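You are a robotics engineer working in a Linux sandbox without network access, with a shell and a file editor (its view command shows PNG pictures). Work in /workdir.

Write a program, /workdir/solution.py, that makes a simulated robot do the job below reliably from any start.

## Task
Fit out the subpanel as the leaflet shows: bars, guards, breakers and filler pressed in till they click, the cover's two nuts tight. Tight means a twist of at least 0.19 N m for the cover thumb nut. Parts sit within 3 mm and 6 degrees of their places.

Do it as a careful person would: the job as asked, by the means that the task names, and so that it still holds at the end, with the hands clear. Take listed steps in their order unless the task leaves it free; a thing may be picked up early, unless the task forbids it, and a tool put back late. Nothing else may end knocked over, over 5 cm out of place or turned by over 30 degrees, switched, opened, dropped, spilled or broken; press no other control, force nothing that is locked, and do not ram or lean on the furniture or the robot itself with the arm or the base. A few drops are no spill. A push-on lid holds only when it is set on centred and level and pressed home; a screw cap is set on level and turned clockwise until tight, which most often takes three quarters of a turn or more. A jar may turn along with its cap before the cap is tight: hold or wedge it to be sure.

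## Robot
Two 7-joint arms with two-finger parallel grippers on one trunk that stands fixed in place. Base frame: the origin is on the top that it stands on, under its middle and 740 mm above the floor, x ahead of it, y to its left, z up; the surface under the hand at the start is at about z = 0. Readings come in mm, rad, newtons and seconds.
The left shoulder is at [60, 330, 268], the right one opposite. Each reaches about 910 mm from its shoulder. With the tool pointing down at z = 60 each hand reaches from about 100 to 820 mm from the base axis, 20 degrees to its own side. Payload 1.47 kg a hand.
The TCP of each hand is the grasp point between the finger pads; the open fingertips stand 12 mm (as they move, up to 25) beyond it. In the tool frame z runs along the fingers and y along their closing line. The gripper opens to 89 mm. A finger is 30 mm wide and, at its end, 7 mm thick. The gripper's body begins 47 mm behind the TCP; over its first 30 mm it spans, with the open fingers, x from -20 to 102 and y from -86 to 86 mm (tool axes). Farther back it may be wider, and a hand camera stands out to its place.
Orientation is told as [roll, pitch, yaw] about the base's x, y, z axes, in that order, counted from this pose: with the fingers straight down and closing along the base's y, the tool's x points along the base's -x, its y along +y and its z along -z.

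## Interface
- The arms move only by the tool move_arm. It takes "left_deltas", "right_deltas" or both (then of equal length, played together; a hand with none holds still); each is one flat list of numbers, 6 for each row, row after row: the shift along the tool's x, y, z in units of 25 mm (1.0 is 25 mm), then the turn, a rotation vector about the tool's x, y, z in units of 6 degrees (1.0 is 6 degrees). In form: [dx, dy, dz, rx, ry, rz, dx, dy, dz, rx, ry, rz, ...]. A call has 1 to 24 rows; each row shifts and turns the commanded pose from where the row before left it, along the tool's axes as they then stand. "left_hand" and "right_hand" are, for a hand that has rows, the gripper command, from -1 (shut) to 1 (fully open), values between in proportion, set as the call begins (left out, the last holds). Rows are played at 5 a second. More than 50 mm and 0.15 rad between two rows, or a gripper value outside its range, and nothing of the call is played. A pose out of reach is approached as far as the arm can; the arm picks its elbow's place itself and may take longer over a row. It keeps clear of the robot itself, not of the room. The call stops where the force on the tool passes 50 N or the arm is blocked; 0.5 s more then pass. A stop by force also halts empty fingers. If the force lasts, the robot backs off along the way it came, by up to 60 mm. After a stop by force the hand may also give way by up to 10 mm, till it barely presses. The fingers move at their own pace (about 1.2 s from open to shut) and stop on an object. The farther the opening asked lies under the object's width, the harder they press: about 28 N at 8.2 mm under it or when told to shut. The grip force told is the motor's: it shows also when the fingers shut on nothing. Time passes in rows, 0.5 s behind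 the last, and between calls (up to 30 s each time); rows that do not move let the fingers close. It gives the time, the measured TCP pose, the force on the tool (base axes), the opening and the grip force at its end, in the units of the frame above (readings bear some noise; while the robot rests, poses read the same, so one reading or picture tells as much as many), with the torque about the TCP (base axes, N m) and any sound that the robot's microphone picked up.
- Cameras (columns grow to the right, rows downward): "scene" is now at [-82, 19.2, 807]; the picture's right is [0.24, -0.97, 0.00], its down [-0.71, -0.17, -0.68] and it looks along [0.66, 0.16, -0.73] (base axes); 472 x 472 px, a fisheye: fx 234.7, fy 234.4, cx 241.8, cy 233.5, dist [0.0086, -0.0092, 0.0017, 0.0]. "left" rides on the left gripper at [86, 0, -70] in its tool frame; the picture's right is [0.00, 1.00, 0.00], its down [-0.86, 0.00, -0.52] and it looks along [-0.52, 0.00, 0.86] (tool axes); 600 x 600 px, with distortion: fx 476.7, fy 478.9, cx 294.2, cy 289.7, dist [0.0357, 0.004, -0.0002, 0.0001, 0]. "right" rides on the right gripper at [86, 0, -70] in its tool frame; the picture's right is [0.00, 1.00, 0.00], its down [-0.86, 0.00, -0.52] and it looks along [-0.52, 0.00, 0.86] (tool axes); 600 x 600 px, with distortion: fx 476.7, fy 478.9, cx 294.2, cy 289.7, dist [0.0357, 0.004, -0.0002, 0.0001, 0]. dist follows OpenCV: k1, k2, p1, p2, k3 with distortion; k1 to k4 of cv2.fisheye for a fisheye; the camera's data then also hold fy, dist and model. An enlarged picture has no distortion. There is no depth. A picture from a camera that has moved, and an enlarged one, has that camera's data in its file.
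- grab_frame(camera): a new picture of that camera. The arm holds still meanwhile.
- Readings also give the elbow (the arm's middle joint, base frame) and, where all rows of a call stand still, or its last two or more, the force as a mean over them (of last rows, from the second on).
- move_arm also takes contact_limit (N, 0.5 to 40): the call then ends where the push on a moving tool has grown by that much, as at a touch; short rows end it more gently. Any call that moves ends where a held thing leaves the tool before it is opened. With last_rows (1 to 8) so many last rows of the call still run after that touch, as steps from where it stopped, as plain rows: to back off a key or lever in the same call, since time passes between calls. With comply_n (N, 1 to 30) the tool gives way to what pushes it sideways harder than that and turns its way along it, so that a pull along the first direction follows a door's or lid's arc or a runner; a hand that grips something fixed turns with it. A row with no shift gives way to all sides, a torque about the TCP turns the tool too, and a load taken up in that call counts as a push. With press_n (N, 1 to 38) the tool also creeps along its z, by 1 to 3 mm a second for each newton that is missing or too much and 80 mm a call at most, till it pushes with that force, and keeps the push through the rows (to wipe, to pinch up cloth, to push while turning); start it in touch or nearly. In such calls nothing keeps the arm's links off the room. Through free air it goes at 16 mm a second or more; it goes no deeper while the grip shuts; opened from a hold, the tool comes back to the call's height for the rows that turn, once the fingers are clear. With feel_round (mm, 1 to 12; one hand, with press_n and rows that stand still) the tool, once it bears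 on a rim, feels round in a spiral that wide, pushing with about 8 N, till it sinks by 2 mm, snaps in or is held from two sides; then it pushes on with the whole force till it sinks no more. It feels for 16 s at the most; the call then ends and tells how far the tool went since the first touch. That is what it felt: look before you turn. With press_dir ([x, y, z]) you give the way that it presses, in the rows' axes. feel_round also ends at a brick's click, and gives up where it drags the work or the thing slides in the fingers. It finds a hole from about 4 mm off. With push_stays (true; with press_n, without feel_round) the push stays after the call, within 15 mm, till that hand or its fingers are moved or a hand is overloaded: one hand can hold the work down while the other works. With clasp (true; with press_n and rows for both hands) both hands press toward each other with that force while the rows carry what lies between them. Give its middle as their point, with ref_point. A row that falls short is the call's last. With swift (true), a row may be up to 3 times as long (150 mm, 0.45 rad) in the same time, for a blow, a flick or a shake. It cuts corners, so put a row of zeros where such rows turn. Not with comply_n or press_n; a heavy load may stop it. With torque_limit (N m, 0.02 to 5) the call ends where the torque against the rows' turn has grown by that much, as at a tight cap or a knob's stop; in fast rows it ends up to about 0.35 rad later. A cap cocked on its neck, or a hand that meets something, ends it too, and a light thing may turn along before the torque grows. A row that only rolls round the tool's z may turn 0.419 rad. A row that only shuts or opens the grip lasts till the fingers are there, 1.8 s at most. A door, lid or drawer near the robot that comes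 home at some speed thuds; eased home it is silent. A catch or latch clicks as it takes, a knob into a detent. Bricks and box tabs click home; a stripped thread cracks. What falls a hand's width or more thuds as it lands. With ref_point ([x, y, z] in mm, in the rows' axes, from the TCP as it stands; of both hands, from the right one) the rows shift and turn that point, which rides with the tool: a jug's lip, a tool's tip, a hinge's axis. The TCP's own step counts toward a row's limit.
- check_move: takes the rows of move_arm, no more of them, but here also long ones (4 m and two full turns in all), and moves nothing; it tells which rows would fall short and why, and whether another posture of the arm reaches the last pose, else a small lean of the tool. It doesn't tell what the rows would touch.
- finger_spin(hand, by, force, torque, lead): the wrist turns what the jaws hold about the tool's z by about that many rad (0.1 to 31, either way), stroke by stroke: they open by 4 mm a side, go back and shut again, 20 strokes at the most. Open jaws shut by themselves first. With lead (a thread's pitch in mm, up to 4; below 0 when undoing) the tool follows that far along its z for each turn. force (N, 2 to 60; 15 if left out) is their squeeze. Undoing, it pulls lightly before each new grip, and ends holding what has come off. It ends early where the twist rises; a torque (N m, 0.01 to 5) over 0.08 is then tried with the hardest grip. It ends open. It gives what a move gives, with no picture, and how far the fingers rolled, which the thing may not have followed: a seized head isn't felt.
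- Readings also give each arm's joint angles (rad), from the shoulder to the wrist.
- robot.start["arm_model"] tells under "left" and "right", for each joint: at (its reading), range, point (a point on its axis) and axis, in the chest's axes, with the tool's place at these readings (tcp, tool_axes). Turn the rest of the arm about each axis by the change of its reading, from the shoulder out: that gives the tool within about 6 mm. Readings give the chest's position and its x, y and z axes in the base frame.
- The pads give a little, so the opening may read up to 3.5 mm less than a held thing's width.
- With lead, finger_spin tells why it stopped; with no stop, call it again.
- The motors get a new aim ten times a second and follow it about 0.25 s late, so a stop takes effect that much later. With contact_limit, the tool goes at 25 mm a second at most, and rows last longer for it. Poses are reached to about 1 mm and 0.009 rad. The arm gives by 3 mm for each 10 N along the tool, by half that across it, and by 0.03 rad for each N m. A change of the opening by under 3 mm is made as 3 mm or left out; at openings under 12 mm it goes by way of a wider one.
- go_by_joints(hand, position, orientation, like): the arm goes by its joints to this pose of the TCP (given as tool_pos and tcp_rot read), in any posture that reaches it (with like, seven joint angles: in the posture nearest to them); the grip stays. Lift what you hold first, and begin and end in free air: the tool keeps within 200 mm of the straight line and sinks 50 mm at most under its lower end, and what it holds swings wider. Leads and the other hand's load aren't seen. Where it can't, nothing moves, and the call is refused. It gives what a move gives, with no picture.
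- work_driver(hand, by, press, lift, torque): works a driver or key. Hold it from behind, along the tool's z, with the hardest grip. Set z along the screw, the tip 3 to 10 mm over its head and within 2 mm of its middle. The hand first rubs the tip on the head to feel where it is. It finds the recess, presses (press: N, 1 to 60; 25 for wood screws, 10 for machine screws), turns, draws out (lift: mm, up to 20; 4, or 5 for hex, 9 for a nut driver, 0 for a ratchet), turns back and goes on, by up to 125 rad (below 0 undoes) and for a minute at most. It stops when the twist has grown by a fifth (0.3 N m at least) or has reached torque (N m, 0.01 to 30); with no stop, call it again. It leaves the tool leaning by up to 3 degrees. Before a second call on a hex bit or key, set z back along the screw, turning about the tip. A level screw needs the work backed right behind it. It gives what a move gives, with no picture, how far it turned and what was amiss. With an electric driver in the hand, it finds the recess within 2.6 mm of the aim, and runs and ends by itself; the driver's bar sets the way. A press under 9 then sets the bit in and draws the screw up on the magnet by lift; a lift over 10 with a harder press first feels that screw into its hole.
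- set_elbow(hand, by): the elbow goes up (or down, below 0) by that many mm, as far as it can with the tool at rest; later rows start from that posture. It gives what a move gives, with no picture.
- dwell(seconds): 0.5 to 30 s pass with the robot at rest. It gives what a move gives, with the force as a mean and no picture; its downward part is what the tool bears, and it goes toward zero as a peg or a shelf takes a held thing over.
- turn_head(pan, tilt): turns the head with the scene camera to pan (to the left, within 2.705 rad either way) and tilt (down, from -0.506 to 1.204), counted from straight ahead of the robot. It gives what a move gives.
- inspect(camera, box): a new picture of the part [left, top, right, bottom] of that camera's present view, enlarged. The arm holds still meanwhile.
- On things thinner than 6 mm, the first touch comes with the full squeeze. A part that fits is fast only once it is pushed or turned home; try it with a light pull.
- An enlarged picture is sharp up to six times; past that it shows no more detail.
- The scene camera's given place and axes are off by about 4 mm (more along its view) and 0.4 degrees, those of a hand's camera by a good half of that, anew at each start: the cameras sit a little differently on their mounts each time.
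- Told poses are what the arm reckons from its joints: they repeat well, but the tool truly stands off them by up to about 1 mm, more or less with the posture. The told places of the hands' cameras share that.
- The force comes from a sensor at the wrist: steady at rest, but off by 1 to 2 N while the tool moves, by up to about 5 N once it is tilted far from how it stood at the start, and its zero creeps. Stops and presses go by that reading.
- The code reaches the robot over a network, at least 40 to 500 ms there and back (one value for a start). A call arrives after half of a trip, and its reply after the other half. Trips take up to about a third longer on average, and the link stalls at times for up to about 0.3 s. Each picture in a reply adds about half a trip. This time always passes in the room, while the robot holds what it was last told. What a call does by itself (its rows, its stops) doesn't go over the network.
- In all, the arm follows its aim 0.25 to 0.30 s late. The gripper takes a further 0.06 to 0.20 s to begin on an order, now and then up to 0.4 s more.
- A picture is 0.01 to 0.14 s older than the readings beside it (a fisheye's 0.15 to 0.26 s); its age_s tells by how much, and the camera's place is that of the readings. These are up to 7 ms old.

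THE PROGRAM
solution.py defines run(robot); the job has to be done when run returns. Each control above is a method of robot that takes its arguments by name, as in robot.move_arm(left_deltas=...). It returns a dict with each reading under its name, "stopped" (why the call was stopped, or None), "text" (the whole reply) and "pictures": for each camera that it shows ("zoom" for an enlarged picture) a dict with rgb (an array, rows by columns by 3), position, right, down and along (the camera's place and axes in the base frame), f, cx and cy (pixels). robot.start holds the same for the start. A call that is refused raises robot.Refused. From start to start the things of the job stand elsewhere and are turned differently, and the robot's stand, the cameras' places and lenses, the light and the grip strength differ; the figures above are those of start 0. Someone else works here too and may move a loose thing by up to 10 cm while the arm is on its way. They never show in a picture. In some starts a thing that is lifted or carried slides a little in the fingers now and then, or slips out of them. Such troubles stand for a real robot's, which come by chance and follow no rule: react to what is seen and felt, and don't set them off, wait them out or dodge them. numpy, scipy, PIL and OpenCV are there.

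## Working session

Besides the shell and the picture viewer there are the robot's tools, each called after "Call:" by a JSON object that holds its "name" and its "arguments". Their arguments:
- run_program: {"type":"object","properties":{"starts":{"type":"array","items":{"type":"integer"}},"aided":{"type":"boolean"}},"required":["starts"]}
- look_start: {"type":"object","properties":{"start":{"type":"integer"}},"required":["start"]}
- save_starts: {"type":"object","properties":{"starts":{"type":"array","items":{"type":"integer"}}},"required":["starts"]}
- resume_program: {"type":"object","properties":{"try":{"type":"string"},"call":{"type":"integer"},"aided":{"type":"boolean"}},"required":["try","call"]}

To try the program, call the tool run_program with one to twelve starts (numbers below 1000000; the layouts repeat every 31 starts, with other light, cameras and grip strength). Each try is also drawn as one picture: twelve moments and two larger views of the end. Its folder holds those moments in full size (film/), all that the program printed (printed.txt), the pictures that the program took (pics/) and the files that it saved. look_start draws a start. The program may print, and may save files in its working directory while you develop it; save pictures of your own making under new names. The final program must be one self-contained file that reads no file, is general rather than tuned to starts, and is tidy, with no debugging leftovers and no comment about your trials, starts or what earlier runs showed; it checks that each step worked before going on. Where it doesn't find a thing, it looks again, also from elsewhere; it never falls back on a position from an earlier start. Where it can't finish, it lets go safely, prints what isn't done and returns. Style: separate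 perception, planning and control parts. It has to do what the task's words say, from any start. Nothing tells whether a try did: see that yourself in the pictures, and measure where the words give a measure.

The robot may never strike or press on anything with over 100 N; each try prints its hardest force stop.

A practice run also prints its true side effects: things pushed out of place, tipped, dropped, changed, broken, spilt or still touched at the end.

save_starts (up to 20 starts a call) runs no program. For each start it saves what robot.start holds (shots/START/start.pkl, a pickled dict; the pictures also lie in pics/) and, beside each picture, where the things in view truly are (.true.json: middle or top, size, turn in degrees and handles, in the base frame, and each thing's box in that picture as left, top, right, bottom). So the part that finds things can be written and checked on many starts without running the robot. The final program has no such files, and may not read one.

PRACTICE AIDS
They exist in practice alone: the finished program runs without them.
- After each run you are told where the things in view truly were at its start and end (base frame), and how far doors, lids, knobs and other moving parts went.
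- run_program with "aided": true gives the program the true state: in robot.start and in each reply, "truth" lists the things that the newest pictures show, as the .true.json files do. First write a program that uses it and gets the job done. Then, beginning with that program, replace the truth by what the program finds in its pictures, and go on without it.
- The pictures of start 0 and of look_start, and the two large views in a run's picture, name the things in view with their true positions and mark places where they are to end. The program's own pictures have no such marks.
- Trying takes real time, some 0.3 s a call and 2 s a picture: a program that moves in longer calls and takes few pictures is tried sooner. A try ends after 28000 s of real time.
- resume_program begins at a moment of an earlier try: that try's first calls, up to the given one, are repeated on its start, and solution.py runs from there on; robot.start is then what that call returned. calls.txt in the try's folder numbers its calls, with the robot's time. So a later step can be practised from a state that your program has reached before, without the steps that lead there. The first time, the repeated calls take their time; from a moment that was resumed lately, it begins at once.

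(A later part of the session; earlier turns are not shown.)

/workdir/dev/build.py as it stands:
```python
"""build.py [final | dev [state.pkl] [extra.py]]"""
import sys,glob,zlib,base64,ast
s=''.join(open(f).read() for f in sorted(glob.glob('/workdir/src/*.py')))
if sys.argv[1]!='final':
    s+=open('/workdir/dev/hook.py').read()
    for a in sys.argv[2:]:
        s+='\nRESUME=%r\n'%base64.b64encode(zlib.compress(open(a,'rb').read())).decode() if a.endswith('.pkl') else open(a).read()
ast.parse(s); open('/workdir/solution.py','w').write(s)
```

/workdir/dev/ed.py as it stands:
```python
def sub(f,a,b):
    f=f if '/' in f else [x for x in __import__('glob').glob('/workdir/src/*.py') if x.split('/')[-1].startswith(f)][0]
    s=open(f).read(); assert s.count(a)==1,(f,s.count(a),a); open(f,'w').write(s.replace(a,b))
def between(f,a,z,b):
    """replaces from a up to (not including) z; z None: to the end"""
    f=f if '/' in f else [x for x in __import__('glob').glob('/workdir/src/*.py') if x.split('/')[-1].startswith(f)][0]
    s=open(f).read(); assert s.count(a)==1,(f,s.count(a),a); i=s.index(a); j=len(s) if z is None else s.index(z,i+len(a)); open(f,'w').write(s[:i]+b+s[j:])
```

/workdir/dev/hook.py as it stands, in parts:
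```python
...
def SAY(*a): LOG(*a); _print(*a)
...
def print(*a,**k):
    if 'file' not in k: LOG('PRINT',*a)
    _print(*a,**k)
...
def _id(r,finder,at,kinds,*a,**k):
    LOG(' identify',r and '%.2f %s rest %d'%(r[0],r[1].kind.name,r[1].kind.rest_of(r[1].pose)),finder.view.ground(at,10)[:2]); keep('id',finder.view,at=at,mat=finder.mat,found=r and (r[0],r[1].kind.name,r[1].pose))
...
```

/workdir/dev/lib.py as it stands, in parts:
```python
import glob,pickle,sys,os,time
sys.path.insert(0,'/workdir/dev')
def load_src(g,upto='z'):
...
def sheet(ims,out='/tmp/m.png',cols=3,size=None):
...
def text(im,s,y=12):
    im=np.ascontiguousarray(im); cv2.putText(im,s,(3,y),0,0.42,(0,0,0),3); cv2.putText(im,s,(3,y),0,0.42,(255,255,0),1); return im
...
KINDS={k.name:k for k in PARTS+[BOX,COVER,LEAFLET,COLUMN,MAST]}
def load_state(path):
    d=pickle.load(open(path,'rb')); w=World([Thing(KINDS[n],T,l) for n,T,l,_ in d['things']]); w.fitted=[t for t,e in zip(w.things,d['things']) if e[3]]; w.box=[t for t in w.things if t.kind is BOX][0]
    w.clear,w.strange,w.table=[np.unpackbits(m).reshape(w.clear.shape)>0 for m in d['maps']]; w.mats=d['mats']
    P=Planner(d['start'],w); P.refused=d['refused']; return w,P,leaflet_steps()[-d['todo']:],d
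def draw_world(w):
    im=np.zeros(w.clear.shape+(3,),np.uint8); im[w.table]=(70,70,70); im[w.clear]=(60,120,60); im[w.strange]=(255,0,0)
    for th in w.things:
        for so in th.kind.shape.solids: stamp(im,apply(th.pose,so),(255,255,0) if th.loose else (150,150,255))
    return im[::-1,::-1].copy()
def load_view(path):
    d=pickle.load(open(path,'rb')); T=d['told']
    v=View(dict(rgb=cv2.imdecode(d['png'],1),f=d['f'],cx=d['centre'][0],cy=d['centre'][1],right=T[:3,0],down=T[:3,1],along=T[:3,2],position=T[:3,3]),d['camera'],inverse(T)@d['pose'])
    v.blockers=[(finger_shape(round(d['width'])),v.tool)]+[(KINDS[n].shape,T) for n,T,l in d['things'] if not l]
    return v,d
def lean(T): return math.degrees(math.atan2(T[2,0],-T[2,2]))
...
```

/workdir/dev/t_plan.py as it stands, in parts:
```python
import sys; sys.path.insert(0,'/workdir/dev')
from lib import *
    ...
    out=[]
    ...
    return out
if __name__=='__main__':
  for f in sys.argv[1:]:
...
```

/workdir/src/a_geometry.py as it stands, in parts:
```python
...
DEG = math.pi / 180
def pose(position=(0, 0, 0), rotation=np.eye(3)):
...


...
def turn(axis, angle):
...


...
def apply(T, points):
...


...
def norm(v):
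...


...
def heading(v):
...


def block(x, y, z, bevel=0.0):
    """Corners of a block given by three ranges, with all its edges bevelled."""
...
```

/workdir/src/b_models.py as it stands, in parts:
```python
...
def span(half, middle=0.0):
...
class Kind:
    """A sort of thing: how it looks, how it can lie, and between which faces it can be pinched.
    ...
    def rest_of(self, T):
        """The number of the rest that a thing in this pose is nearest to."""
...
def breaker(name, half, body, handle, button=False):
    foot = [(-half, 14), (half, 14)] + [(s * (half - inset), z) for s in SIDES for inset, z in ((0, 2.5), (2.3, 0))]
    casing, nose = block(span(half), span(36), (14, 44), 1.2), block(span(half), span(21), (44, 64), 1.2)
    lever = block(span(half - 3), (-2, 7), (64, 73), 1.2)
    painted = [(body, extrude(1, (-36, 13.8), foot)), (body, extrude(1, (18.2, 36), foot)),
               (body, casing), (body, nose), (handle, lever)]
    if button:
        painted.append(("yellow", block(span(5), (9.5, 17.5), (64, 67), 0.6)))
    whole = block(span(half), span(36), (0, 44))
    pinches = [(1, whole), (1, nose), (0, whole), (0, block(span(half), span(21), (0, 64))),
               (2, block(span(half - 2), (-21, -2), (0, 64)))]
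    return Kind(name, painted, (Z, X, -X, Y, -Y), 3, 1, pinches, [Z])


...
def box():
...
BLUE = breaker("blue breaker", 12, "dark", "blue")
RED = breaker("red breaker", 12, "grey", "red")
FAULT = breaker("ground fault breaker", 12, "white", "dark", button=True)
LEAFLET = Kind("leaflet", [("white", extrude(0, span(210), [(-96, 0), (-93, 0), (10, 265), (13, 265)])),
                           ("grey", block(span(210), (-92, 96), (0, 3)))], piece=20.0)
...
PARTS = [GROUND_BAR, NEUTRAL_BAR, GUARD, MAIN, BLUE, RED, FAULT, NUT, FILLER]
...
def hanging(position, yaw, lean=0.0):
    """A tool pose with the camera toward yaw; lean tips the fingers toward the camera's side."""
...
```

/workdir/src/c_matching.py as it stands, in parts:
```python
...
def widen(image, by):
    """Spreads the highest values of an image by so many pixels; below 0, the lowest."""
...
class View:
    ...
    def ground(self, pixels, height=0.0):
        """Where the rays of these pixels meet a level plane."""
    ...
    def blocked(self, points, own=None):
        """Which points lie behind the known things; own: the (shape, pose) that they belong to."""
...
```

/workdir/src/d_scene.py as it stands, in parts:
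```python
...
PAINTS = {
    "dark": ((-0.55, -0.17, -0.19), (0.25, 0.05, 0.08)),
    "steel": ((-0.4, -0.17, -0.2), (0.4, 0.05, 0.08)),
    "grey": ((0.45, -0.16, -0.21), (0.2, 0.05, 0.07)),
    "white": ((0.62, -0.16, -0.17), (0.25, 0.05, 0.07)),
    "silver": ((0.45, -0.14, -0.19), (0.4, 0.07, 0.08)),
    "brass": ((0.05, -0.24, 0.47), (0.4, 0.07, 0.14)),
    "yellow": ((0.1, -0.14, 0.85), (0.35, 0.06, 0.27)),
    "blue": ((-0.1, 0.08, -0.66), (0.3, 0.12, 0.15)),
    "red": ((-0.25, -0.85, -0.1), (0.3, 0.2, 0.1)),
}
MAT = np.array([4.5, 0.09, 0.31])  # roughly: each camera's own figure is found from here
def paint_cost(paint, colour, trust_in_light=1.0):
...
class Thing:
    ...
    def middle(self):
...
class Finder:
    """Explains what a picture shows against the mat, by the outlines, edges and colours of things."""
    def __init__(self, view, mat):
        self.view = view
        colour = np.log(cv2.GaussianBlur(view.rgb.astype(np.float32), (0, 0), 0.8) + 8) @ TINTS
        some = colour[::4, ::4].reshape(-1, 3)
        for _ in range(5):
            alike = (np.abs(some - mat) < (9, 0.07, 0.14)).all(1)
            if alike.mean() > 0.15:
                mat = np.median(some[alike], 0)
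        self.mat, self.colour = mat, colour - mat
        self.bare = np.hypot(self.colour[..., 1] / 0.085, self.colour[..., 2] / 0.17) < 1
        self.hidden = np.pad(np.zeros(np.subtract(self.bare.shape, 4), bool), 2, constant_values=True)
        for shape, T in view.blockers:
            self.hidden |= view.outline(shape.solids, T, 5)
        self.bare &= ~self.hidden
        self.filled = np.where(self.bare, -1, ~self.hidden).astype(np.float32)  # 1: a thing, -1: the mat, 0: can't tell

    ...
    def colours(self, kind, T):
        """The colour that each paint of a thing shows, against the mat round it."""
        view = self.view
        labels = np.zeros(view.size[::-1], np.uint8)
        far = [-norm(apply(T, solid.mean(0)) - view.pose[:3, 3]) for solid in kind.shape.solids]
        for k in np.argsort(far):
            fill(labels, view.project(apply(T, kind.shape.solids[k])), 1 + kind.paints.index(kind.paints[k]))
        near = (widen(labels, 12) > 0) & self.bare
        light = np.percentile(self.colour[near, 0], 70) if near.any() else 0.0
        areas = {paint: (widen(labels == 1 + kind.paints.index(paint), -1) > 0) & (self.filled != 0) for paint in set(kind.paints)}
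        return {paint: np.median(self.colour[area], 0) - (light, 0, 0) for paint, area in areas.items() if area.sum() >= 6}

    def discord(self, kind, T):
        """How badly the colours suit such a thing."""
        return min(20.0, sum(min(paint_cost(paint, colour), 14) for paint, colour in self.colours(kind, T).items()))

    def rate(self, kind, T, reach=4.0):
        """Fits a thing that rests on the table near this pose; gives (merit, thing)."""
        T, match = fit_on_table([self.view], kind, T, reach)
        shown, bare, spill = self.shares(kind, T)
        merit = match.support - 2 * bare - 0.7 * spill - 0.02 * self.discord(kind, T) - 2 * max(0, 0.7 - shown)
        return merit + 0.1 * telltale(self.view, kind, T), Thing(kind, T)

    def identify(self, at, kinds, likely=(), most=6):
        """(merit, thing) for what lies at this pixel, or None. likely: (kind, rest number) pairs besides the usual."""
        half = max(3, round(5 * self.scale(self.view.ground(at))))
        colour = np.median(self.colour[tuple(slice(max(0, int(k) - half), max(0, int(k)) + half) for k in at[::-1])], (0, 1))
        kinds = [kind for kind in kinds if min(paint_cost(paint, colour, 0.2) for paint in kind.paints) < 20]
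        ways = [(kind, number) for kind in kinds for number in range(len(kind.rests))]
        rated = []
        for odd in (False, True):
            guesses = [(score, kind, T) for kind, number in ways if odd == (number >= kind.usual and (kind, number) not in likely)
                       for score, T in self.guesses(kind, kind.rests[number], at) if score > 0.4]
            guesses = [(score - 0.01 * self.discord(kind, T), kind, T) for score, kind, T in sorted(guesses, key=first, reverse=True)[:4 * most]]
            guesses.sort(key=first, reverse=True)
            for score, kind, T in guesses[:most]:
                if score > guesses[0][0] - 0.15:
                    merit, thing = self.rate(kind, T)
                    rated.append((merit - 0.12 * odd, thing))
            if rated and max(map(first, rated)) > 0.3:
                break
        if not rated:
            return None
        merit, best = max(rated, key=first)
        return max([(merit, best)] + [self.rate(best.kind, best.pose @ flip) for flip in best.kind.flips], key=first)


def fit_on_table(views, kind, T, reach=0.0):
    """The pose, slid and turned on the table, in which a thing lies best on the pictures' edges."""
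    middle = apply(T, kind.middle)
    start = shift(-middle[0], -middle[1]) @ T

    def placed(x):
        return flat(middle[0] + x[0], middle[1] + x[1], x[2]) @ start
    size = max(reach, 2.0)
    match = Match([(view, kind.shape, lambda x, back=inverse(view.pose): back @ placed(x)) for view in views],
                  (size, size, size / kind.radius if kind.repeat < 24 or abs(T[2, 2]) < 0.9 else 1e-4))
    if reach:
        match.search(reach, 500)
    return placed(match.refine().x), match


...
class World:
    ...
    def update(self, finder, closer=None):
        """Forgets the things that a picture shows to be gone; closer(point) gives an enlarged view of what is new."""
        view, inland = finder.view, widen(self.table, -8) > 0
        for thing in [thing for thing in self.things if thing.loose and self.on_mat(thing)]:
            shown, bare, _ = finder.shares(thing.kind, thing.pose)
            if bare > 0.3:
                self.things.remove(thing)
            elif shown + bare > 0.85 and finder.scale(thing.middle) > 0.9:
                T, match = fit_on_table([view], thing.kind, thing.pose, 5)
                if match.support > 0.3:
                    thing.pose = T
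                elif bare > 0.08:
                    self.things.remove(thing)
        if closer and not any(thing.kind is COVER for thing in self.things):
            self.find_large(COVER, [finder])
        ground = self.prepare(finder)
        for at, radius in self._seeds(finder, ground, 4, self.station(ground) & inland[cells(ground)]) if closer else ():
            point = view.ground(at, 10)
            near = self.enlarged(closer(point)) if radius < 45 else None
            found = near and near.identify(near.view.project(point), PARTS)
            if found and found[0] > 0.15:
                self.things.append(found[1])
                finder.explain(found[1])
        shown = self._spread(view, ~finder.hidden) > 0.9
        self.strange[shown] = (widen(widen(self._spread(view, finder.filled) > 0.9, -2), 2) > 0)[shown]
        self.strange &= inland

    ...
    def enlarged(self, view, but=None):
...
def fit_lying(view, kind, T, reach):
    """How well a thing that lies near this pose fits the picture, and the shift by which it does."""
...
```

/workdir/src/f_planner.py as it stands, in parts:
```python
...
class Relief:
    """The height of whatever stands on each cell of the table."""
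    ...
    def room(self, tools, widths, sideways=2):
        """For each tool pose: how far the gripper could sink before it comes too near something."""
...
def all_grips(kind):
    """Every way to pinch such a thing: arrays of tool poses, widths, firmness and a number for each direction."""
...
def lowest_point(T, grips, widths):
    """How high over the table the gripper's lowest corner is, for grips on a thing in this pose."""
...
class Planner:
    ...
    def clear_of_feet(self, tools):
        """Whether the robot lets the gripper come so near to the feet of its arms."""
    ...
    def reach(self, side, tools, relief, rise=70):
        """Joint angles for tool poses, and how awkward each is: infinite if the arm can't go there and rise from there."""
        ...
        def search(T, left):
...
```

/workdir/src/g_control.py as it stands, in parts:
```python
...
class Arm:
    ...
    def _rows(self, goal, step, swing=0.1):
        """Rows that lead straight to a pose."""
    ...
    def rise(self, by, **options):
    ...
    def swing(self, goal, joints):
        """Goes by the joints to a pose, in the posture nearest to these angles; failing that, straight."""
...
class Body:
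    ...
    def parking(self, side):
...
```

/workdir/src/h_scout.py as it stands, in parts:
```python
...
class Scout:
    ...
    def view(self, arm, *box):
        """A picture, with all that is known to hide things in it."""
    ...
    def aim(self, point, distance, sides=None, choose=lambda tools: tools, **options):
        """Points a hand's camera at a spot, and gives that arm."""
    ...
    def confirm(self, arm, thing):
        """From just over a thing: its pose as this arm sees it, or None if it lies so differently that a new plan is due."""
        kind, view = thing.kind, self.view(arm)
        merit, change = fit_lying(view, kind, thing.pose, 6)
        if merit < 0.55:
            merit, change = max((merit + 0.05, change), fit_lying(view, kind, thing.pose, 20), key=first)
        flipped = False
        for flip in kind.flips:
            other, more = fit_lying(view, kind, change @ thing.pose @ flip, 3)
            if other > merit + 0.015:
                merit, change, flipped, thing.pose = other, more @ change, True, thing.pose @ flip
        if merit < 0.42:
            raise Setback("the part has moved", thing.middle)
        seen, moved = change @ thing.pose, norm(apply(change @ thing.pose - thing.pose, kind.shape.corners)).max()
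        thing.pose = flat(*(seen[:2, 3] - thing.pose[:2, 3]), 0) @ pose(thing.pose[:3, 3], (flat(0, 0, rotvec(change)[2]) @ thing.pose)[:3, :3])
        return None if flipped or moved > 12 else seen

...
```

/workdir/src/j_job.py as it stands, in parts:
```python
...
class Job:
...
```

```bash
cd /workdir; export OMP_NUM_THREADS=1 OPENBLAS_NUM_THREADS=1; cat > /tmp/e.py <<'E'
import sys; sys.path.insert(0,'/workdir/dev')
from ed import *
sub('b_','painted.append(("yellow", block(span(5)','painted.append(("button", block(span(5)')
sub('b_','''LEAFLET = Kind(''','''SLIM_BREAKERS = [BLUE, RED, FAULT]  # these differ in little but their colours
LEAFLET = Kind(''')
sub('d_','"grey": ((0.45, -0.16','"grey": ((0.52, -0.16')
sub('d_','"white": ((0.62, -0.16','"white": ((0.78, -0.16')
sub('d_','"dark": ((-0.55, -0.17, -0.19), (0.25,','"dark": ((-0.46, -0.18, -0.19), (0.28,')
sub('d_','"brass": ((0.05, -0.24, 0.47)','"brass": ((0.12, -0.24, 0.52)')
sub('d_','''"yellow": ((0.1, -0.14, 0.85), (0.35, 0.06, 0.27)),''','''"yellow": ((0.25, -0.14, 0.92), (0.35, 0.06, 0.27)),
    "button": ((0.1, -0.15, 0.4), (0.5, 0.08, 0.4)),''')
sub('d_','"blue": ((-0.1, 0.08, -0.66)','"blue": ((0.0, 0.12, -0.72)')
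sub('d_','"red": ((-0.25, -0.85, -0.1)','"red": ((-0.12, -0.93, -0.1)')
sub('d_','''        self.bare = np.hypot(self.colour[..., 1] / 0.085, self.colour[..., 2] / 0.17) < 1
''','''        self.glare = (view.rgb.max(2) >= 245) & (self.colour[..., 0] > 0.45)
        self.bare = (np.hypot(self.colour[..., 1] / 0.085, self.colour[..., 2] / 0.17) < 1) & ~self.glare
''')
sub('d_','''        areas = {paint: (widen(labels == 1 + kind.paints.index(paint), -1) > 0) & (self.filled != 0) for paint in set(kind.paints)}
''','''        labels[self.glare | (self.filled == 0)] = 0
        areas = {paint: widen(labels == 1 + kind.paints.index(paint), -1) > 0 for paint in set(kind.paints)}
''')
between('d_','''        colour = np.median(self.colour[tuple(''','''        ways = [''','''        patch = tuple(slice(max(0, int(k) - half), max(0, int(k)) + half) for k in at[::-1])
        if self.glare[patch].mean() < 0.3:
            colour = np.median(self.colour[patch], (0, 1))
            kinds = [kind for kind in kinds if min(paint_cost(paint, colour, 0.2) for paint in kind.paints) < 20]
''')
between('d_','''        merit, best = max(rated, key=first)''','''def fit_on_table''','''        best = max(rated, key=first)[1]
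        kind = self.best_sort(best.kind, best.pose)
        return max((self.rate(kind, best.pose @ flip) for flip in [np.eye(4)] + kind.flips), key=first)


''')
sub('d_','''    def rate(self, kind, T, reach=4.0):''','''    def best_sort(self, kind, T, bias=0.0):
        """The kind, among those of this shape, that the colours suit best."""
        sorts = SLIM_BREAKERS if kind in SLIM_BREAKERS else [kind]
        return min(sorts, key=lambda sort: self.discord(sort, T) - bias * (sort is kind))

    def rate(self, kind, T, reach=4.0):''')
sub('d_','''            if found and found[0] > 0.15:''','''            if found and found[0] > (0.22 if norm(at - view.centre) < 70 else 0.42):''')
sub('h_','''        return None if flipped or moved > 12 else seen''','''        thing.kind = Finder(view, self.world.mats[arm.side]).best_sort(kind, seen, 6)
        return None if flipped or moved > 12 or thing.kind is not kind else seen''')
E
python3 /tmp/e.py; cat > /tmp/a.py <<'E'
import sys; sys.path.insert(0,'/workdir/dev')
from lib import *
for s,n in ((2,43),(10,41),(4,43),(2,39),(2,37),(2,38),(4,38),(6,33),(1,47),(7,47)):
    v,d=load_view(f'runs/023_start{s}/k{n:04d}_id.pkl'); w=load_state(f'runs/023_start{s}/s0.pkl')[0]; w.things=[Thing(KINDS[n],T,l) for n,T,l in d['things']]; w.mats={v.camera:d['mat']}
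    r=w.enlarged(v).identify(d['at'],PARTS); print(s,n,d['found'][:2],r and (round(r[0],2),r[1].kind.name,r[1].kind.rest_of(r[1].pose)))
for f in sorted(glob.glob('runs/02[12]*/k*pre.pkl')):
    v,d=load_view(f); kind=KINDS[d['kind']]
    if kind in SLIM_BREAKERS:
        T=fit_lying(v,kind,d['T'],6)[1]@d['T']; F=Finder(v,MAT); print(kind.name[:6],[round(F.discord(k,T)) for k in SLIM_BREAKERS],end='; ')
E
python3 /tmp/a.py; echo; (python3 dev/t_plan.py runs/023_start{0,1,5,6,7,8}/s0.pkl > /tmp/p1.txt 2>&1 & python3 dev/t_plan.py runs/023_start{2,4,9,10,11,12}/s0.pkl > /tmp/p2.txt 2>&1; wait); cat /tmp/p1.txt /tmp/p2.txt
```

```text
2 43 (np.float64(0.4642349557008235), 'red breaker') (np.float64(0.76), 'ground fault breaker', 1)
10 41 (np.float64(0.36559620656976705), 'red breaker') (np.float64(0.67), 'red breaker', 1)
4 43 (np.float64(0.18291971175739796), 'neutral bar') (np.float64(0.33), 'neutral bar', 3)
2 39 (np.float64(-1.1872107046151767), 'nut') (np.float64(0.62), 'nut', 0)
2 37 (np.float64(0.29362120751755605), 'guard') (np.float64(0.41), 'guard', 1)
2 38 (np.float64(0.14882790962183845), 'guard') (np.float64(0.13), 'guard', 0)
4 38 (np.float64(0.3358473036679117), 'ground bar') (np.float64(0.35), 'ground bar', 1)
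6 33 (np.float64(0.48699206866891104), 'blue breaker') (np.float64(0.52), 'blue breaker', 1)
1 47 (np.float64(0.37063226651101233), 'ground fault breaker') (np.float64(0.48), 'ground fault breaker', 0)
7 47 (np.float64(0.42013015240205226), 'ground fault breaker') (np.float64(0.37), 'ground fault breaker', 1)
red br [20, 2, 16]; red br [20, 10, 20]; red br [20, 5, 20]; blue b [0, 14, 14]; blue b [1, 14, 14]; blue b [6, 20, 20]; ground [14, 1, 1]; ground [14, 1, 1]; ground [20, 15, 10]; blue b [0, 14, 14]; blue b [8, 20, 20]; ground [14, 1, 1]; ground [20, 15, 1]; 
023_start0 gro[2:-7>83/w16 0:52>-38/w13 F]9s neu[2:-15>75/w16 F] gua[0:7>7/w22 F] gua[0:-22>-22/w22 F] mai[0:-23>67/w72 F]5s blu[0:-0>90/w42 F]4s blu[0:-23>67/w72 F] red[0:52>-38/w72 F]3s red[0:-0>90/w42 F]4s gro[0:-23>67/w72 F]3s
023_start1 gro[2:-7>83/w16 0:-30>60/w13 Fr]15s neu[2:-7>83/w16 2:52>52/w13 F]10s mai[FAIL(462,376 r1)] blu[0:-23>67/w72 F]3s blu[0:-23>67/w72 F]4s red[0:52>-38/w72 F]4s red[0:-0>90/w42 F]5s nut[FAIL(184,297 r0)] fil[FAIL(142,391 r0)]
023_start5 gro[FAIL(146,345 r1)] neu[2:-7>83/w16 F]7s gua[FAIL(199,349 r0)] mai[0:-38>52/w72 F]6s blu[FAIL(458,340 r1)] blu[0:52>-38/w72 F]4s red[0:-0>90/w42 F]4s red[1:60>60/w72 0:-23>67/w72 F]10s gro[0:-15>75/w72 F]4s
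023_start6 gro[FAIL(409,813 r1)]26s neu[2:-7>83/w16 2:60>60/w13 F]10s mai[0:52>-38/w72 F]5s blu[0:-23>67/w72 F] blu[0:-7>83/w42 F]4s red[1:-0>-0/w72 0:-23>67/w72 F]7s red[1:-38>-38/w72 0:38>-52/w42 F]13s gro[1:0>0/w72 0:-23>67/w72 F]10s cov[FAIL(299,71 r0)]7s
023_start7 gro[R2:-22>68/w16 0:-30>60/w13 F]10s neu[2:-7>83/w16 F]4s gua[0:15>15/w22 F] mai[0:52>-38/w72 F]6s blu[1:0>0/w72 0:-23>67/w72 F]9s blu[0:-23>67/w72 F]4s red[0:-23>67/w72 F]4s red[0:60>-30/w42 F]4s gro[1:0>0/w72 0:-23>67/w72 F]8s nut[Fr] nut[0:-38>-38/w24 F]3s fil[Fr]
023_start8 gro[2:-7>83/w16 0:-30>60/w13 F]12s neu[2:60>-30/w16 2:45>45/w13 Fr]8s mai[1:7>7/w72 0:-38>52/w72 F]13s blu[R0:-23>67/w72 Fr]4s blu[0:-23>67/w72 F]3s red[0:-23>67/w72 F] red[1:52>52/w72 0:-23>67/w72 F]9s gro[1:-7>-7/w72 0:-38>52/w72 F]11s nut[0:0>0/w24 F]
023_start2 no ground bar neu[2:-7>83/w16 F]6s gua[Fr] gua[0:60>-30/w22 F] mai[1:0>0/w72 0:52>-38/w72 F]10s blu[0:-23>67/w72 F]4s blu[0:-23>67/w72 F] red[1:-0>-0/w72 0:-23>67/w72 F]8s red[1:-23>-23/w72 0:-38>52/w72 F]12s no ground fault breaker cov[Fr] no near nut fil[FAIL(134,420 r0)]
023_start4 gro[FAIL(248,604 r1)]25s neu[FAIL(603,647 r3)] mai[0:-38>52/w72 F]4s blu[0:-23>67/w72 F] blu[0:-15>75/w72 F]4s red[0:-23>67/w72 F]4s gro[0:-23>67/w72 F]4s cov[FAIL(282,91 r0)]7s
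023_start9 gro[2:-7>83/w16 0:-30>60/w13 Fr]12s neu[2:-7>83/w16 F]3s mai[0:52>-38/w72 F]5s blu[0:-0>90/w42 F]3s blu[0:-23>67/w72 F]4s red[0:-7>83/w42 F] red[0:-23>67/w72 F]4s gro[0:-0>90/w42 F]5s nut[FAIL(177,285 r0)] nut[0:-30>-30/w24 F]
023_start10 gro[FAIL(165,343 r1)] neu[2:-7>83/w16 F] mai[0:-38>52/w72 F]5s blu[0:-23>67/w72 F] blu[0:-23>67/w72 F]3s red[1:-7>-7/w72 0:-23>67/w72 F]8s red[1:-38>-38/w72 0:-23>67/w72 F]11s no ground fault breaker
023_start11 gro[2:-7>83/w16 0:68>-22/w13 F]10s neu[2:-15>75/w16 F]9s gua[0:22>22/w22 F] mai[0:38>-52/w42 F]4s blu[0:-23>67/w72 F]3s blu[0:60>-30/w72 F]3s red[0:52>-38/w72 F]3s red[0:-23>67/w72 F]3s gro[1:-7>-7/w42 0:-0>90/w42 F]9s nut[FAIL(185,303 r0)]
023_start12 gro[2:-7>83/w16 0:-30>60/w13 F]12s neu[2:-7>83/w16 2:60>60/w16 F]16s gua[0:-22>-22/w22 F] mai[0:-15>75/w42 F]4s blu[0:-23>67/w72 F]3s blu[0:-23>67/w72 F]3s red[0:-23>67/w72 F]4s red[0:-23>67/w72 F]4s gro[1:-0>-0/w72 0:-38>52/w72 F]7s fil[FAIL(152,437 r0)]
```

```bash
cd /workdir; export OMP_NUM_THREADS=1 OPENBLAS_NUM_THREADS=1; cat > /tmp/e.py <<'E'
import sys; sys.path.insert(0,'/workdir/dev')
from ed import *
between('d_','''        labels[self.glare | (self.filled == 0)] = 0''','''    def discord''','''        colours = {}
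        for paint in set(kind.paints):
            k = kind.paints.index(paint)
            rows, columns = np.nonzero((widen(labels == 1 + k, -1) > 0) & ~self.glare)
            pixels = np.transpose([columns, rows])[::1 + len(rows) // 100]
            pixels = pixels[~view.blocked(view.ground(pixels, apply(T, kind.shape.solids[k].mean(0))[2]), (kind.shape, T))]
            if len(pixels) >= 6:
                colours[paint] = np.median(self.colour[pixels[:, 1], pixels[:, 0]], 0) - (light, 0, 0)
        return colours

''')
E
python3 /tmp/e.py; python3 /tmp/a.py | cut -c1-420; cat > /tmp/b.py <<'E'
import sys; sys.path.insert(0,'/workdir/dev')
from lib import *
ims=[]
for s in (1,5,6,4,9,10,11,12):
    w=load_state(f'runs/023_start{s}/s0.pkl')[0]; ims.append(text(draw_world(w)[10:480,10:610],str(s)))
sheet(ims,cols=4,size=480)
E
python3 /tmp/b.py
```

```text
2 43 (np.float64(0.4642349557008235), 'red breaker') (np.float64(0.76), 'ground fault breaker', 1)
10 41 (np.float64(0.36559620656976705), 'red breaker') (np.float64(0.7), 'ground fault breaker', 1)
4 43 (np.float64(0.18291971175739796), 'neutral bar') (np.float64(0.33), 'neutral bar', 3)
2 39 (np.float64(-1.1872107046151767), 'nut') (np.float64(0.62), 'nut', 0)
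2 37 (np.float64(0.29362120751755605), 'guard') (np.float64(0.41), 'guard', 1)
2 38 (np.float64(0.14882790962183845), 'guard') (np.float64(0.13), 'guard', 0)
4 38 (np.float64(0.3358473036679117), 'ground bar') (np.float64(0.29), 'ground bar', 1)
6 33 (np.float64(0.48699206866891104), 'blue breaker') (np.float64(0.52), 'blue breaker', 1)
1 47 (np.float64(0.37063226651101233), 'ground fault breaker') (np.float64(0.48), 'ground fault breaker', 0)
7 47 (np.float64(0.42013015240205226), 'ground fault breaker') (np.float64(0.64), 'ground fault breaker', 1)
red br [20, 1, 15]; red br [20, 10, 20]; red br [20, 5, 20]; blue b [0, 14, 14]; blue b [1, 14, 14]; blue b [6, 20, 20]; ground [14, 1, 1]; ground [14, 1, 1]; ground [20, 15, 10]; blue b [0, 14, 14]; blue b [7, 20, 20]; ground [14, 1, 1]; ground [20, 15, 1]; 
```

View /tmp/m.png

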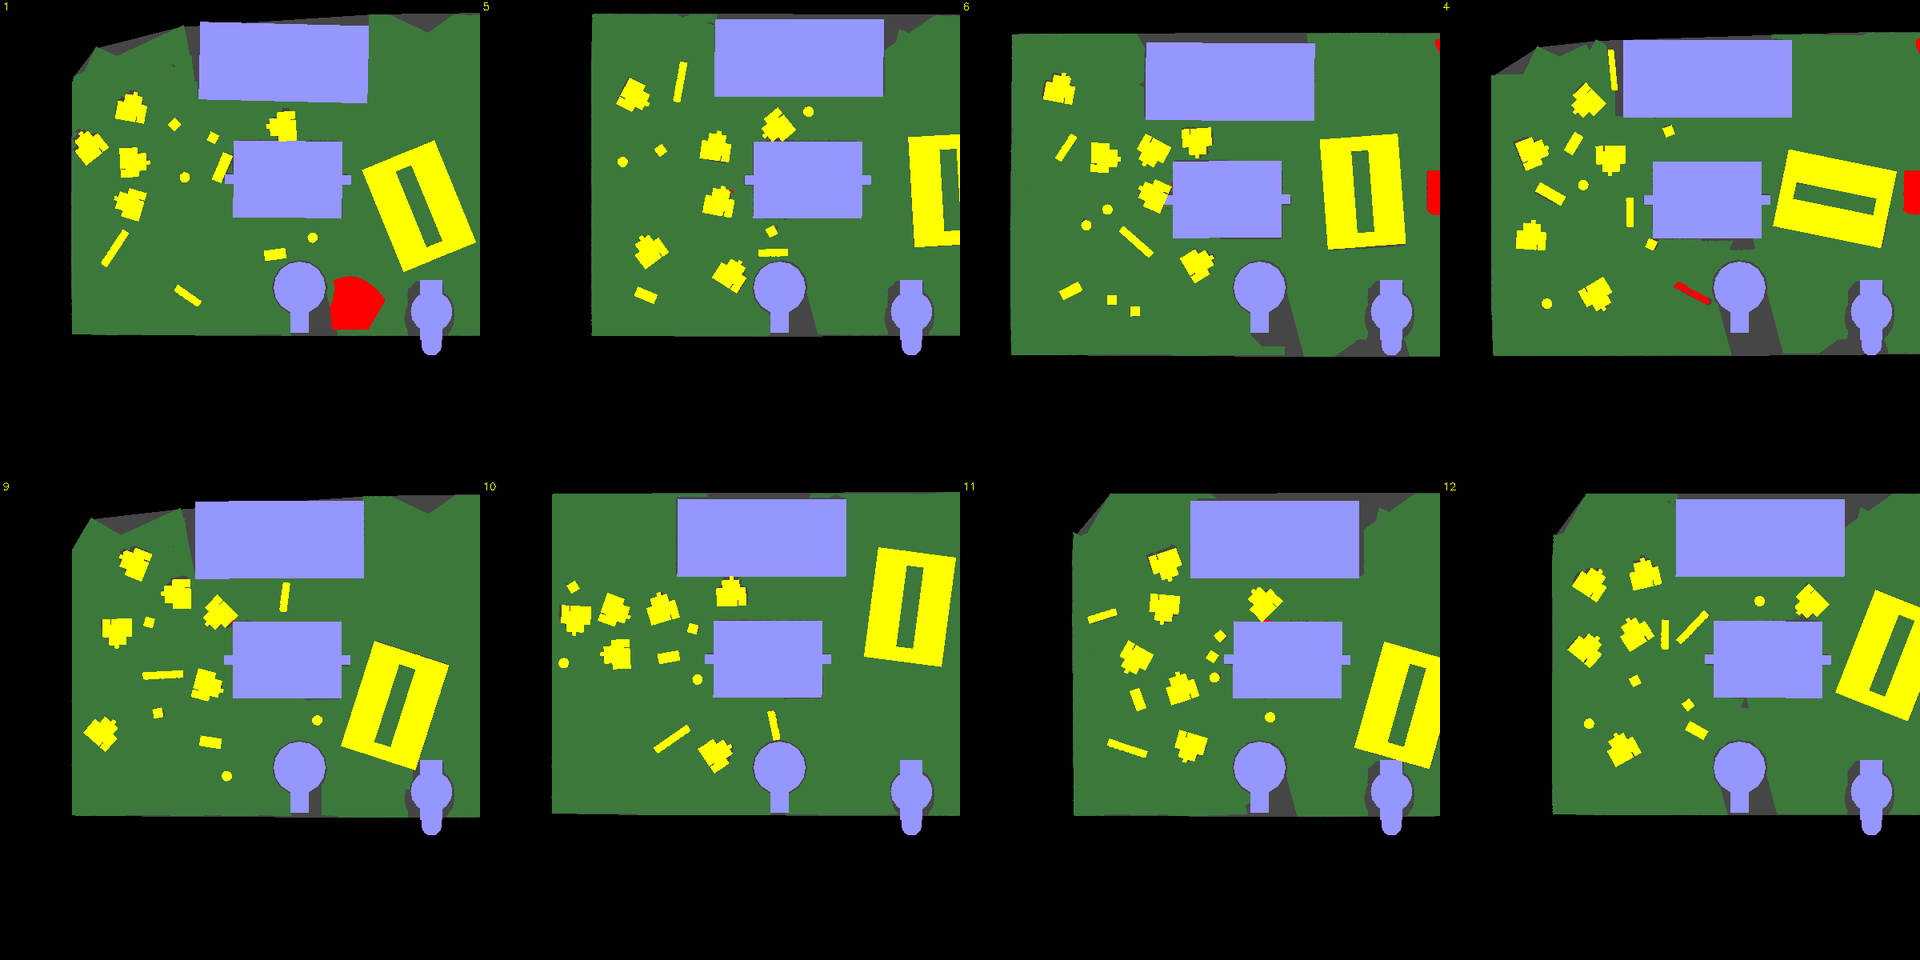

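```bash
cd /workdir; export OMP_NUM_THREADS=1 OPENBLAS_NUM_THREADS=1; cat > dev/t_why.py <<'E'
import sys; sys.path.insert(0,'/workdir/dev')
from lib import *
def why(path,at):
    w,P,steps,_=load_state(path); th=min([t for t in w.things if t.loose],key=lambda t:norm(t.middle[:2]-at)); kind,T=th.kind,th.pose
    order=[s.kind for s in steps]; w.things[:]=[t for t in w.things if t is th or not t.loose or order.index(t.kind)>=order.index(kind)]
    R=Relief(w,th); tools,widths,firm,fam=all_grips(kind); a=T[2]@tools
    keep=np.nonzero((a[:,2]<0.01)&(np.abs(a[:,1])<0.1))[0]; keep=keep[lowest_point(T,tools[keep],widths[keep])>2.5]
    print(path.split('/')[1],kind.name,th.middle,'r foot %.0f'%norm(th.middle[:2]-(60,330)),'box',w.box.pose[:2,3]); out={}
    for n in np.unique(fam[keep]):
        k=keep[fam[keep]==n]; k=k[np.unique(np.floor(tools[k,:3,3]/5),axis=0,return_index=True)[1]]; wd=float(widths[k[0]]); G=T@tools[k].astype(float)
        ok=R.room(G,(wd,min(89,wd+8)),2)>0; c='.'
        if ok.any():
            G=G[ok][np.argsort(-firm[k][ok])]; G=G[::1+len(G)//12]; G[:,:3,:3]=Rotation.from_matrix(G[:,:3,:3]).as_matrix(); c='f' if not P.clear_of_feet(G).any() else 'k'
            l,r=[np.isfinite(P.reach(s,G,R)[1]).any() for s in ('left','right')]; c='B' if l and r else 'L' if l else 'R' if r else c
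        g=T@tools[k[0]]; out.setdefault((wd,round(heading(g[:3,1])/DEG)),{})[round(lean(g)/7.5)]=c
    for key,v in sorted(out.items()):
        s=''.join(v.get(i,' ') for i in range(-12,13))
        if set(s)-set(' .'): print('   w%.0f y%4d'%key,s[:12]+'|'+s[12]+'|'+s[13:])
if __name__=='__main__':
    for a in sys.argv[1:]:
        s,x,y=a.split(','); why(glob.glob(f'runs/02[3-9]_start{s}/s0.pkl')[-1],np.array([float(x),float(y)]))
E
python3 dev/t_why.py 1,462,376 1,184,297 1,142,391 5,146,345 5,199,349 5,458,340 2,134,420 9,177,285 10,165,343 11,185,303 12,152,437
```

```text
023_start1 main breaker [462.3  376.15  25.  ] r foot 405 box [330.22 359.73]
   w64 y -86      .......|.|LLLLL...... 
   w64 y  94      ...LLkk|k|LLL........ 
023_start1 nut [184.67 297.02   7.  ] r foot 129 box [330.22 359.73]
   w24 y-140        .....|k|k....  ..   
   w24 y-110        ...kk|k|k....  ..   
   w24 y -80        ...kk|k|k........   
   w24 y -50        ....k|k|fff......   
   w24 y -20        .....|.|....ff.f.   
   w24 y  40        ....k|k|.........   
   w24 y 130        .....|.|k....  ..   
023_start1 filler [142.64 391.25   9.  ] r foot 103 box [330.22 359.73]
   w12 y-172        .....|.|fffffffff   
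   w12 y   8        fffff|.|.........   
   w32 y -82        ..kkk|.|.........   
   w52 y -82        ....k|k|...... ..   
023_start5 ground bar [146.98 345.41   6.5 ] r foot 88 box [329.15 259.68]
   w16 y-178        .....|.|..ffffff.   
   w16 y   2        fff..|.|.....ffff   
023_start5 guard [199.91 349.75   9.5 ] r foot 141 box [329.15 259.68]
   w22 y-152        .....|.|.....fff.   
   w22 y -62        ....k|k|kk.......   
023_start5 blue breaker [458.2  340.24  12.  ] r foot 398 box [329.15 259.68]
   w72 y  39        .....|L|L........   
023_start2 filler [134.76 420.71   9.  ] r foot 118 box [328.49  10.1 ]
   w12 y -41        LLLkk|k|k........   
   w12 y 139        .....|.|..LLLkkLL   
   w32 y-131        fff..|.|.ffffffff   
   w32 y  49        ffff.|.|..fffffff   
   w52 y-131        .....|.|.....f f.   
   w52 y  49        .....|.|...... f.   
023_start9 nut [177.85 285.71   7.  ] r foot 126 box [329.27 360.63]
   w24 y-150        ....k|k|.....  ..   
   w24 y-120        ....k|k|k....  ..   
   w24 y -90        ..Lkk|k|k........   
   w24 y -60        ...kk|k|k........   
   w24 y -30        ....f|f|ffffffff.   
   w24 y  30        .....|k|k........   
   w24 y 120        ....k|k|kf...  ..   
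   w24 y 150        fffff|f|f....  ..   
023_start10 ground bar [165.23 343.97   6.5 ] r foot 106 box [330.34 359.82]
   w16 y -78        ...kk|k|kk.......   
023_start11 nut [185.69 303.87   7.  ] r foot 128 box [329.69 259.98]
   w24 y-140        .....|k|.....  ..   
   w24 y-110        ...kk|k|k....  ..   
   w24 y -80        ...kk|k|k........   
   w24 y -50        .....|f|kf.......   
   w24 y -20        .....|.|.......f.   
   w24 y  40        .....|k|.........   
   w24 y 130        ...fk|f|k....  ..   
023_start12 filler [152.24 437.24   9.  ] r foot 141 box [330.2  259.21]
   w12 y -30        LLLLk|k|kk.......   
   w12 y 150        .....|.|kLLLLkLLL   
   w32 y-120        ....f|f|ffffffffL   
   w32 y  60        fffff|f|fkkL.....   
   w52 y-120        ....f|f|ffffff f.   
   w52 y  60        fffff|f|ffk... ..   
```

```bash
cd /workdir; export OMP_NUM_THREADS=1 OPENBLAS_NUM_THREADS=1; cat > dev/exp8.py <<'E'
import re
def probe(arm,T0,way,n=18,step=10):
    rows=arm._rows(T0,400,0.7); k=len(rows); n=min(n,24-k)
    rows+=[[*(T0[:3,:3].T@way*step/25),0,0,0]]*n
    t=_G['robot']._r.check_move(**{arm.side+'_deltas':np.ravel(rows).tolist()})['text']
    m=re.search(r'row (\d+): ([^;]*); short by ([\d.]+)',t)
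    if not m: return n*step,'ok'
    return (int(m[1])-k)*step-float(m[3]),m[2].replace("the arm would meet ","").replace(" at its end (1 is at the shoulder)","").replace("joint ","j").replace("the robot's ","")[:9]
def leaned(yaw,toward,by): return turn((-math.sin(toward),math.cos(toward),0),by)@hanging((0,0,0),yaw)
def prepare(job):
    B=job.body; L,R=B.arms['left'],B.arms['right']; F=np.array([60,330,0.])
    def go(arm,T):
        j=job.planner.reach(arm.side,T,Relief(job.world),20)[0][0]; arm.swing(T,j)
    for a in (L,R): a.rise(max(0,400-a.aim[2,3]))
    for head,dist,z in ((90,500,380),(135,500,380),(168,500,380),(55,600,380),(90,720,300)):
        h=head*DEG; go(L,hanging(F+(dist*math.cos(h),dist*math.sin(h),z),h)); SAY('PARK',head,dist,L.joints)
        for yaw in (0,-90,90):
            go(R,hanging((380,100,380),yaw*DEG)); out=[]
            for th in (-20,10,45):
                u=np.array([math.cos(th*DEG),math.sin(th*DEG),0])
                for toward,by in ((0,0),(0,12),(-90,25)):
                    d,why=probe(R,pose(F+250*u+(0,0,30))@leaned(yaw*DEG,toward*DEG,by*DEG),-u); out.append('%.0f%s'%(250-d,why[:4]))
                out.append('|')
            SAY(' cam',yaw,*out)
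    go(R,B.parking('right')); go(L,hanging((380,500,380),0))
    for yaw in (0,45,90,-45,-90):
        go(L,hanging((360,330,380),yaw*DEG)); out=[]
        for toward,by in ((0,0),(0,10),(0,20),(90,20),(-90,20),(90,35),(-90,35),(45,25),(-45,25)):
            d,why=probe(L,pose(F+(250,0,30))@leaned(yaw*DEG,toward*DEG,by*DEG),-X); out.append('%.0f%s'%(250-d,why[:6]))
        SAY('own cam',yaw,*out)
    job.todo=[]
Job.prepare=prepare
Job.leave=lambda s:None
E
python3 dev/build.py dev dev/exp8.py
```

```text
(no output)
```

Call:
{"name": "run_program", "arguments": {"starts": [1]}}

```text
start 1: the program ran to its end; ended at 69 s after 128 calls; force stops 0; side effects: none; picture: runs/024_start1/film.png
truly, at the start (base frame, mm): subpanel cover middle [265.0, 33.0, 11.0], turned 22.0 degrees; neutral bar middle [158.0, 791.0, 7.0], turned 147.0 degrees; ground bar middle [40.0, 609.0, 7.0], turned -124.0 degrees; lug guard middle [466.0, 642.0, 10.0], turned -134.0 degrees; lug guard middle [433.0, 546.0, 10.0], turned -27.0 degrees; main breaker middle [462.0, 376.0, 25.0], turned 172.0 degrees; blue-handled breaker middle [512.0, 749.0, 12.0], turned 13.0 degrees; red-handled breaker middle [373.0, 742.0, 12.0], turned -64.0 degrees; red-handled breaker middle [416.0, 858.0, 12.0], turned 61.0 degrees; blue-handled breaker middle [271.0, 758.0, 12.0], turned 97.0 degrees; cover thumb nut middle [335.0, 616.0, 7.0], turned 174.0 degrees; blue pex pipe middle [380.0, -160.0, 53.0], turned -90.0 degrees; pipe stopper middle [320.0, -160.0, 26.0], turned -90.0 degrees; red pex pipe middle [380.0, -210.0, 53.0], turned -90.0 degrees; pipe stopper middle [320.0, -210.0, 26.0], turned -90.0 degrees; pipe block middle [350.0, -210.0, 13.0], turned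 -90.0 degrees
truly, at the end (base frame, mm): subpanel cover middle [265.0, 33.0, 11.0], turned 22.0 degrees; neutral bar middle [158.0, 791.0, 7.0], turned 147.0 degrees; ground bar middle [40.0, 609.0, 7.0], turned -124.0 degrees; lug guard middle [466.0, 642.0, 10.0], turned -134.0 degrees; lug guard middle [433.0, 546.0, 10.0], turned -27.0 degrees; main breaker middle [462.0, 376.0, 25.0], turned 172.0 degrees; blue-handled breaker middle [512.0, 749.0, 12.0], turned 13.0 degrees; red-handled breaker middle [373.0, 742.0, 12.0], turned -64.0 degrees; red-handled breaker middle [416.0, 858.0, 12.0], turned 61.0 degrees; blue-handled breaker middle [271.0, 758.0, 12.0], turned 97.0 degrees; cover thumb nut middle [335.0, 616.0, 7.0], turned 174.0 degrees; blue pex pipe middle [380.0, -160.0, 53.0], turned -90.0 degrees; pipe stopper middle [320.0, -160.0, 26.0], turned -90.0 degrees
PARK 90 500 [-1.4   0.1  -0.18  1.49  0.02  1.55 -0.02]
 cam 0 174the  134the  107body | 290the  329the  154the  | 482the  506the  331the  |
 cam -90 174the  144body 139body | 290the  329the  174body | 482the  506the  341the  |
 cam 90 174the  144body 139body | 289the  329the  174body | 482the  506the  331the  |
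PARK 135 500 [-2.29  0.1  -0.07  1.49  0.01  1.56 -0.  ]
 cam 0 127body 112body 107body | 290the  329the  130body | 482the  506the  320the  |
 cam -90 157body 144body 139body | 290the  329the  174body | 482the  506the  320the  |
 cam 90 156body 144body 139body | 289the  329the  174body | 482the  506the  320the  |
PARK 168 500 [-2.8   0.1  -0.14  1.49  0.02  1.56 -0.01]
 cam 0 127body 112body 107body | 290the  329the  130body | 482the  506the  320the  |
 cam -90 157body 144body 139body | 290the  329the  174body | 482the  506the  320the  |
 cam 90 156body 144body 139body | 289the  329the  174body | 482the  506the  320the  |
PARK 55 600 [-0.97  0.57  0.02  0.81 -0.01  1.76  0.01]
 cam 0 181the  140the  107the  | 290the  329the  160the  | 482the  506the  331the  |
 cam -90 181the  144body 139body | 290the  329the  174body | 482the  506the  354the  |
 cam 90 181the  144body 139body | 289the  329the  174body | 482the  506the  331the  |
Stopped: the robot refused a move: it found no way there; nothing moved
left 14 calls 20 clock 67.8 real 374
```

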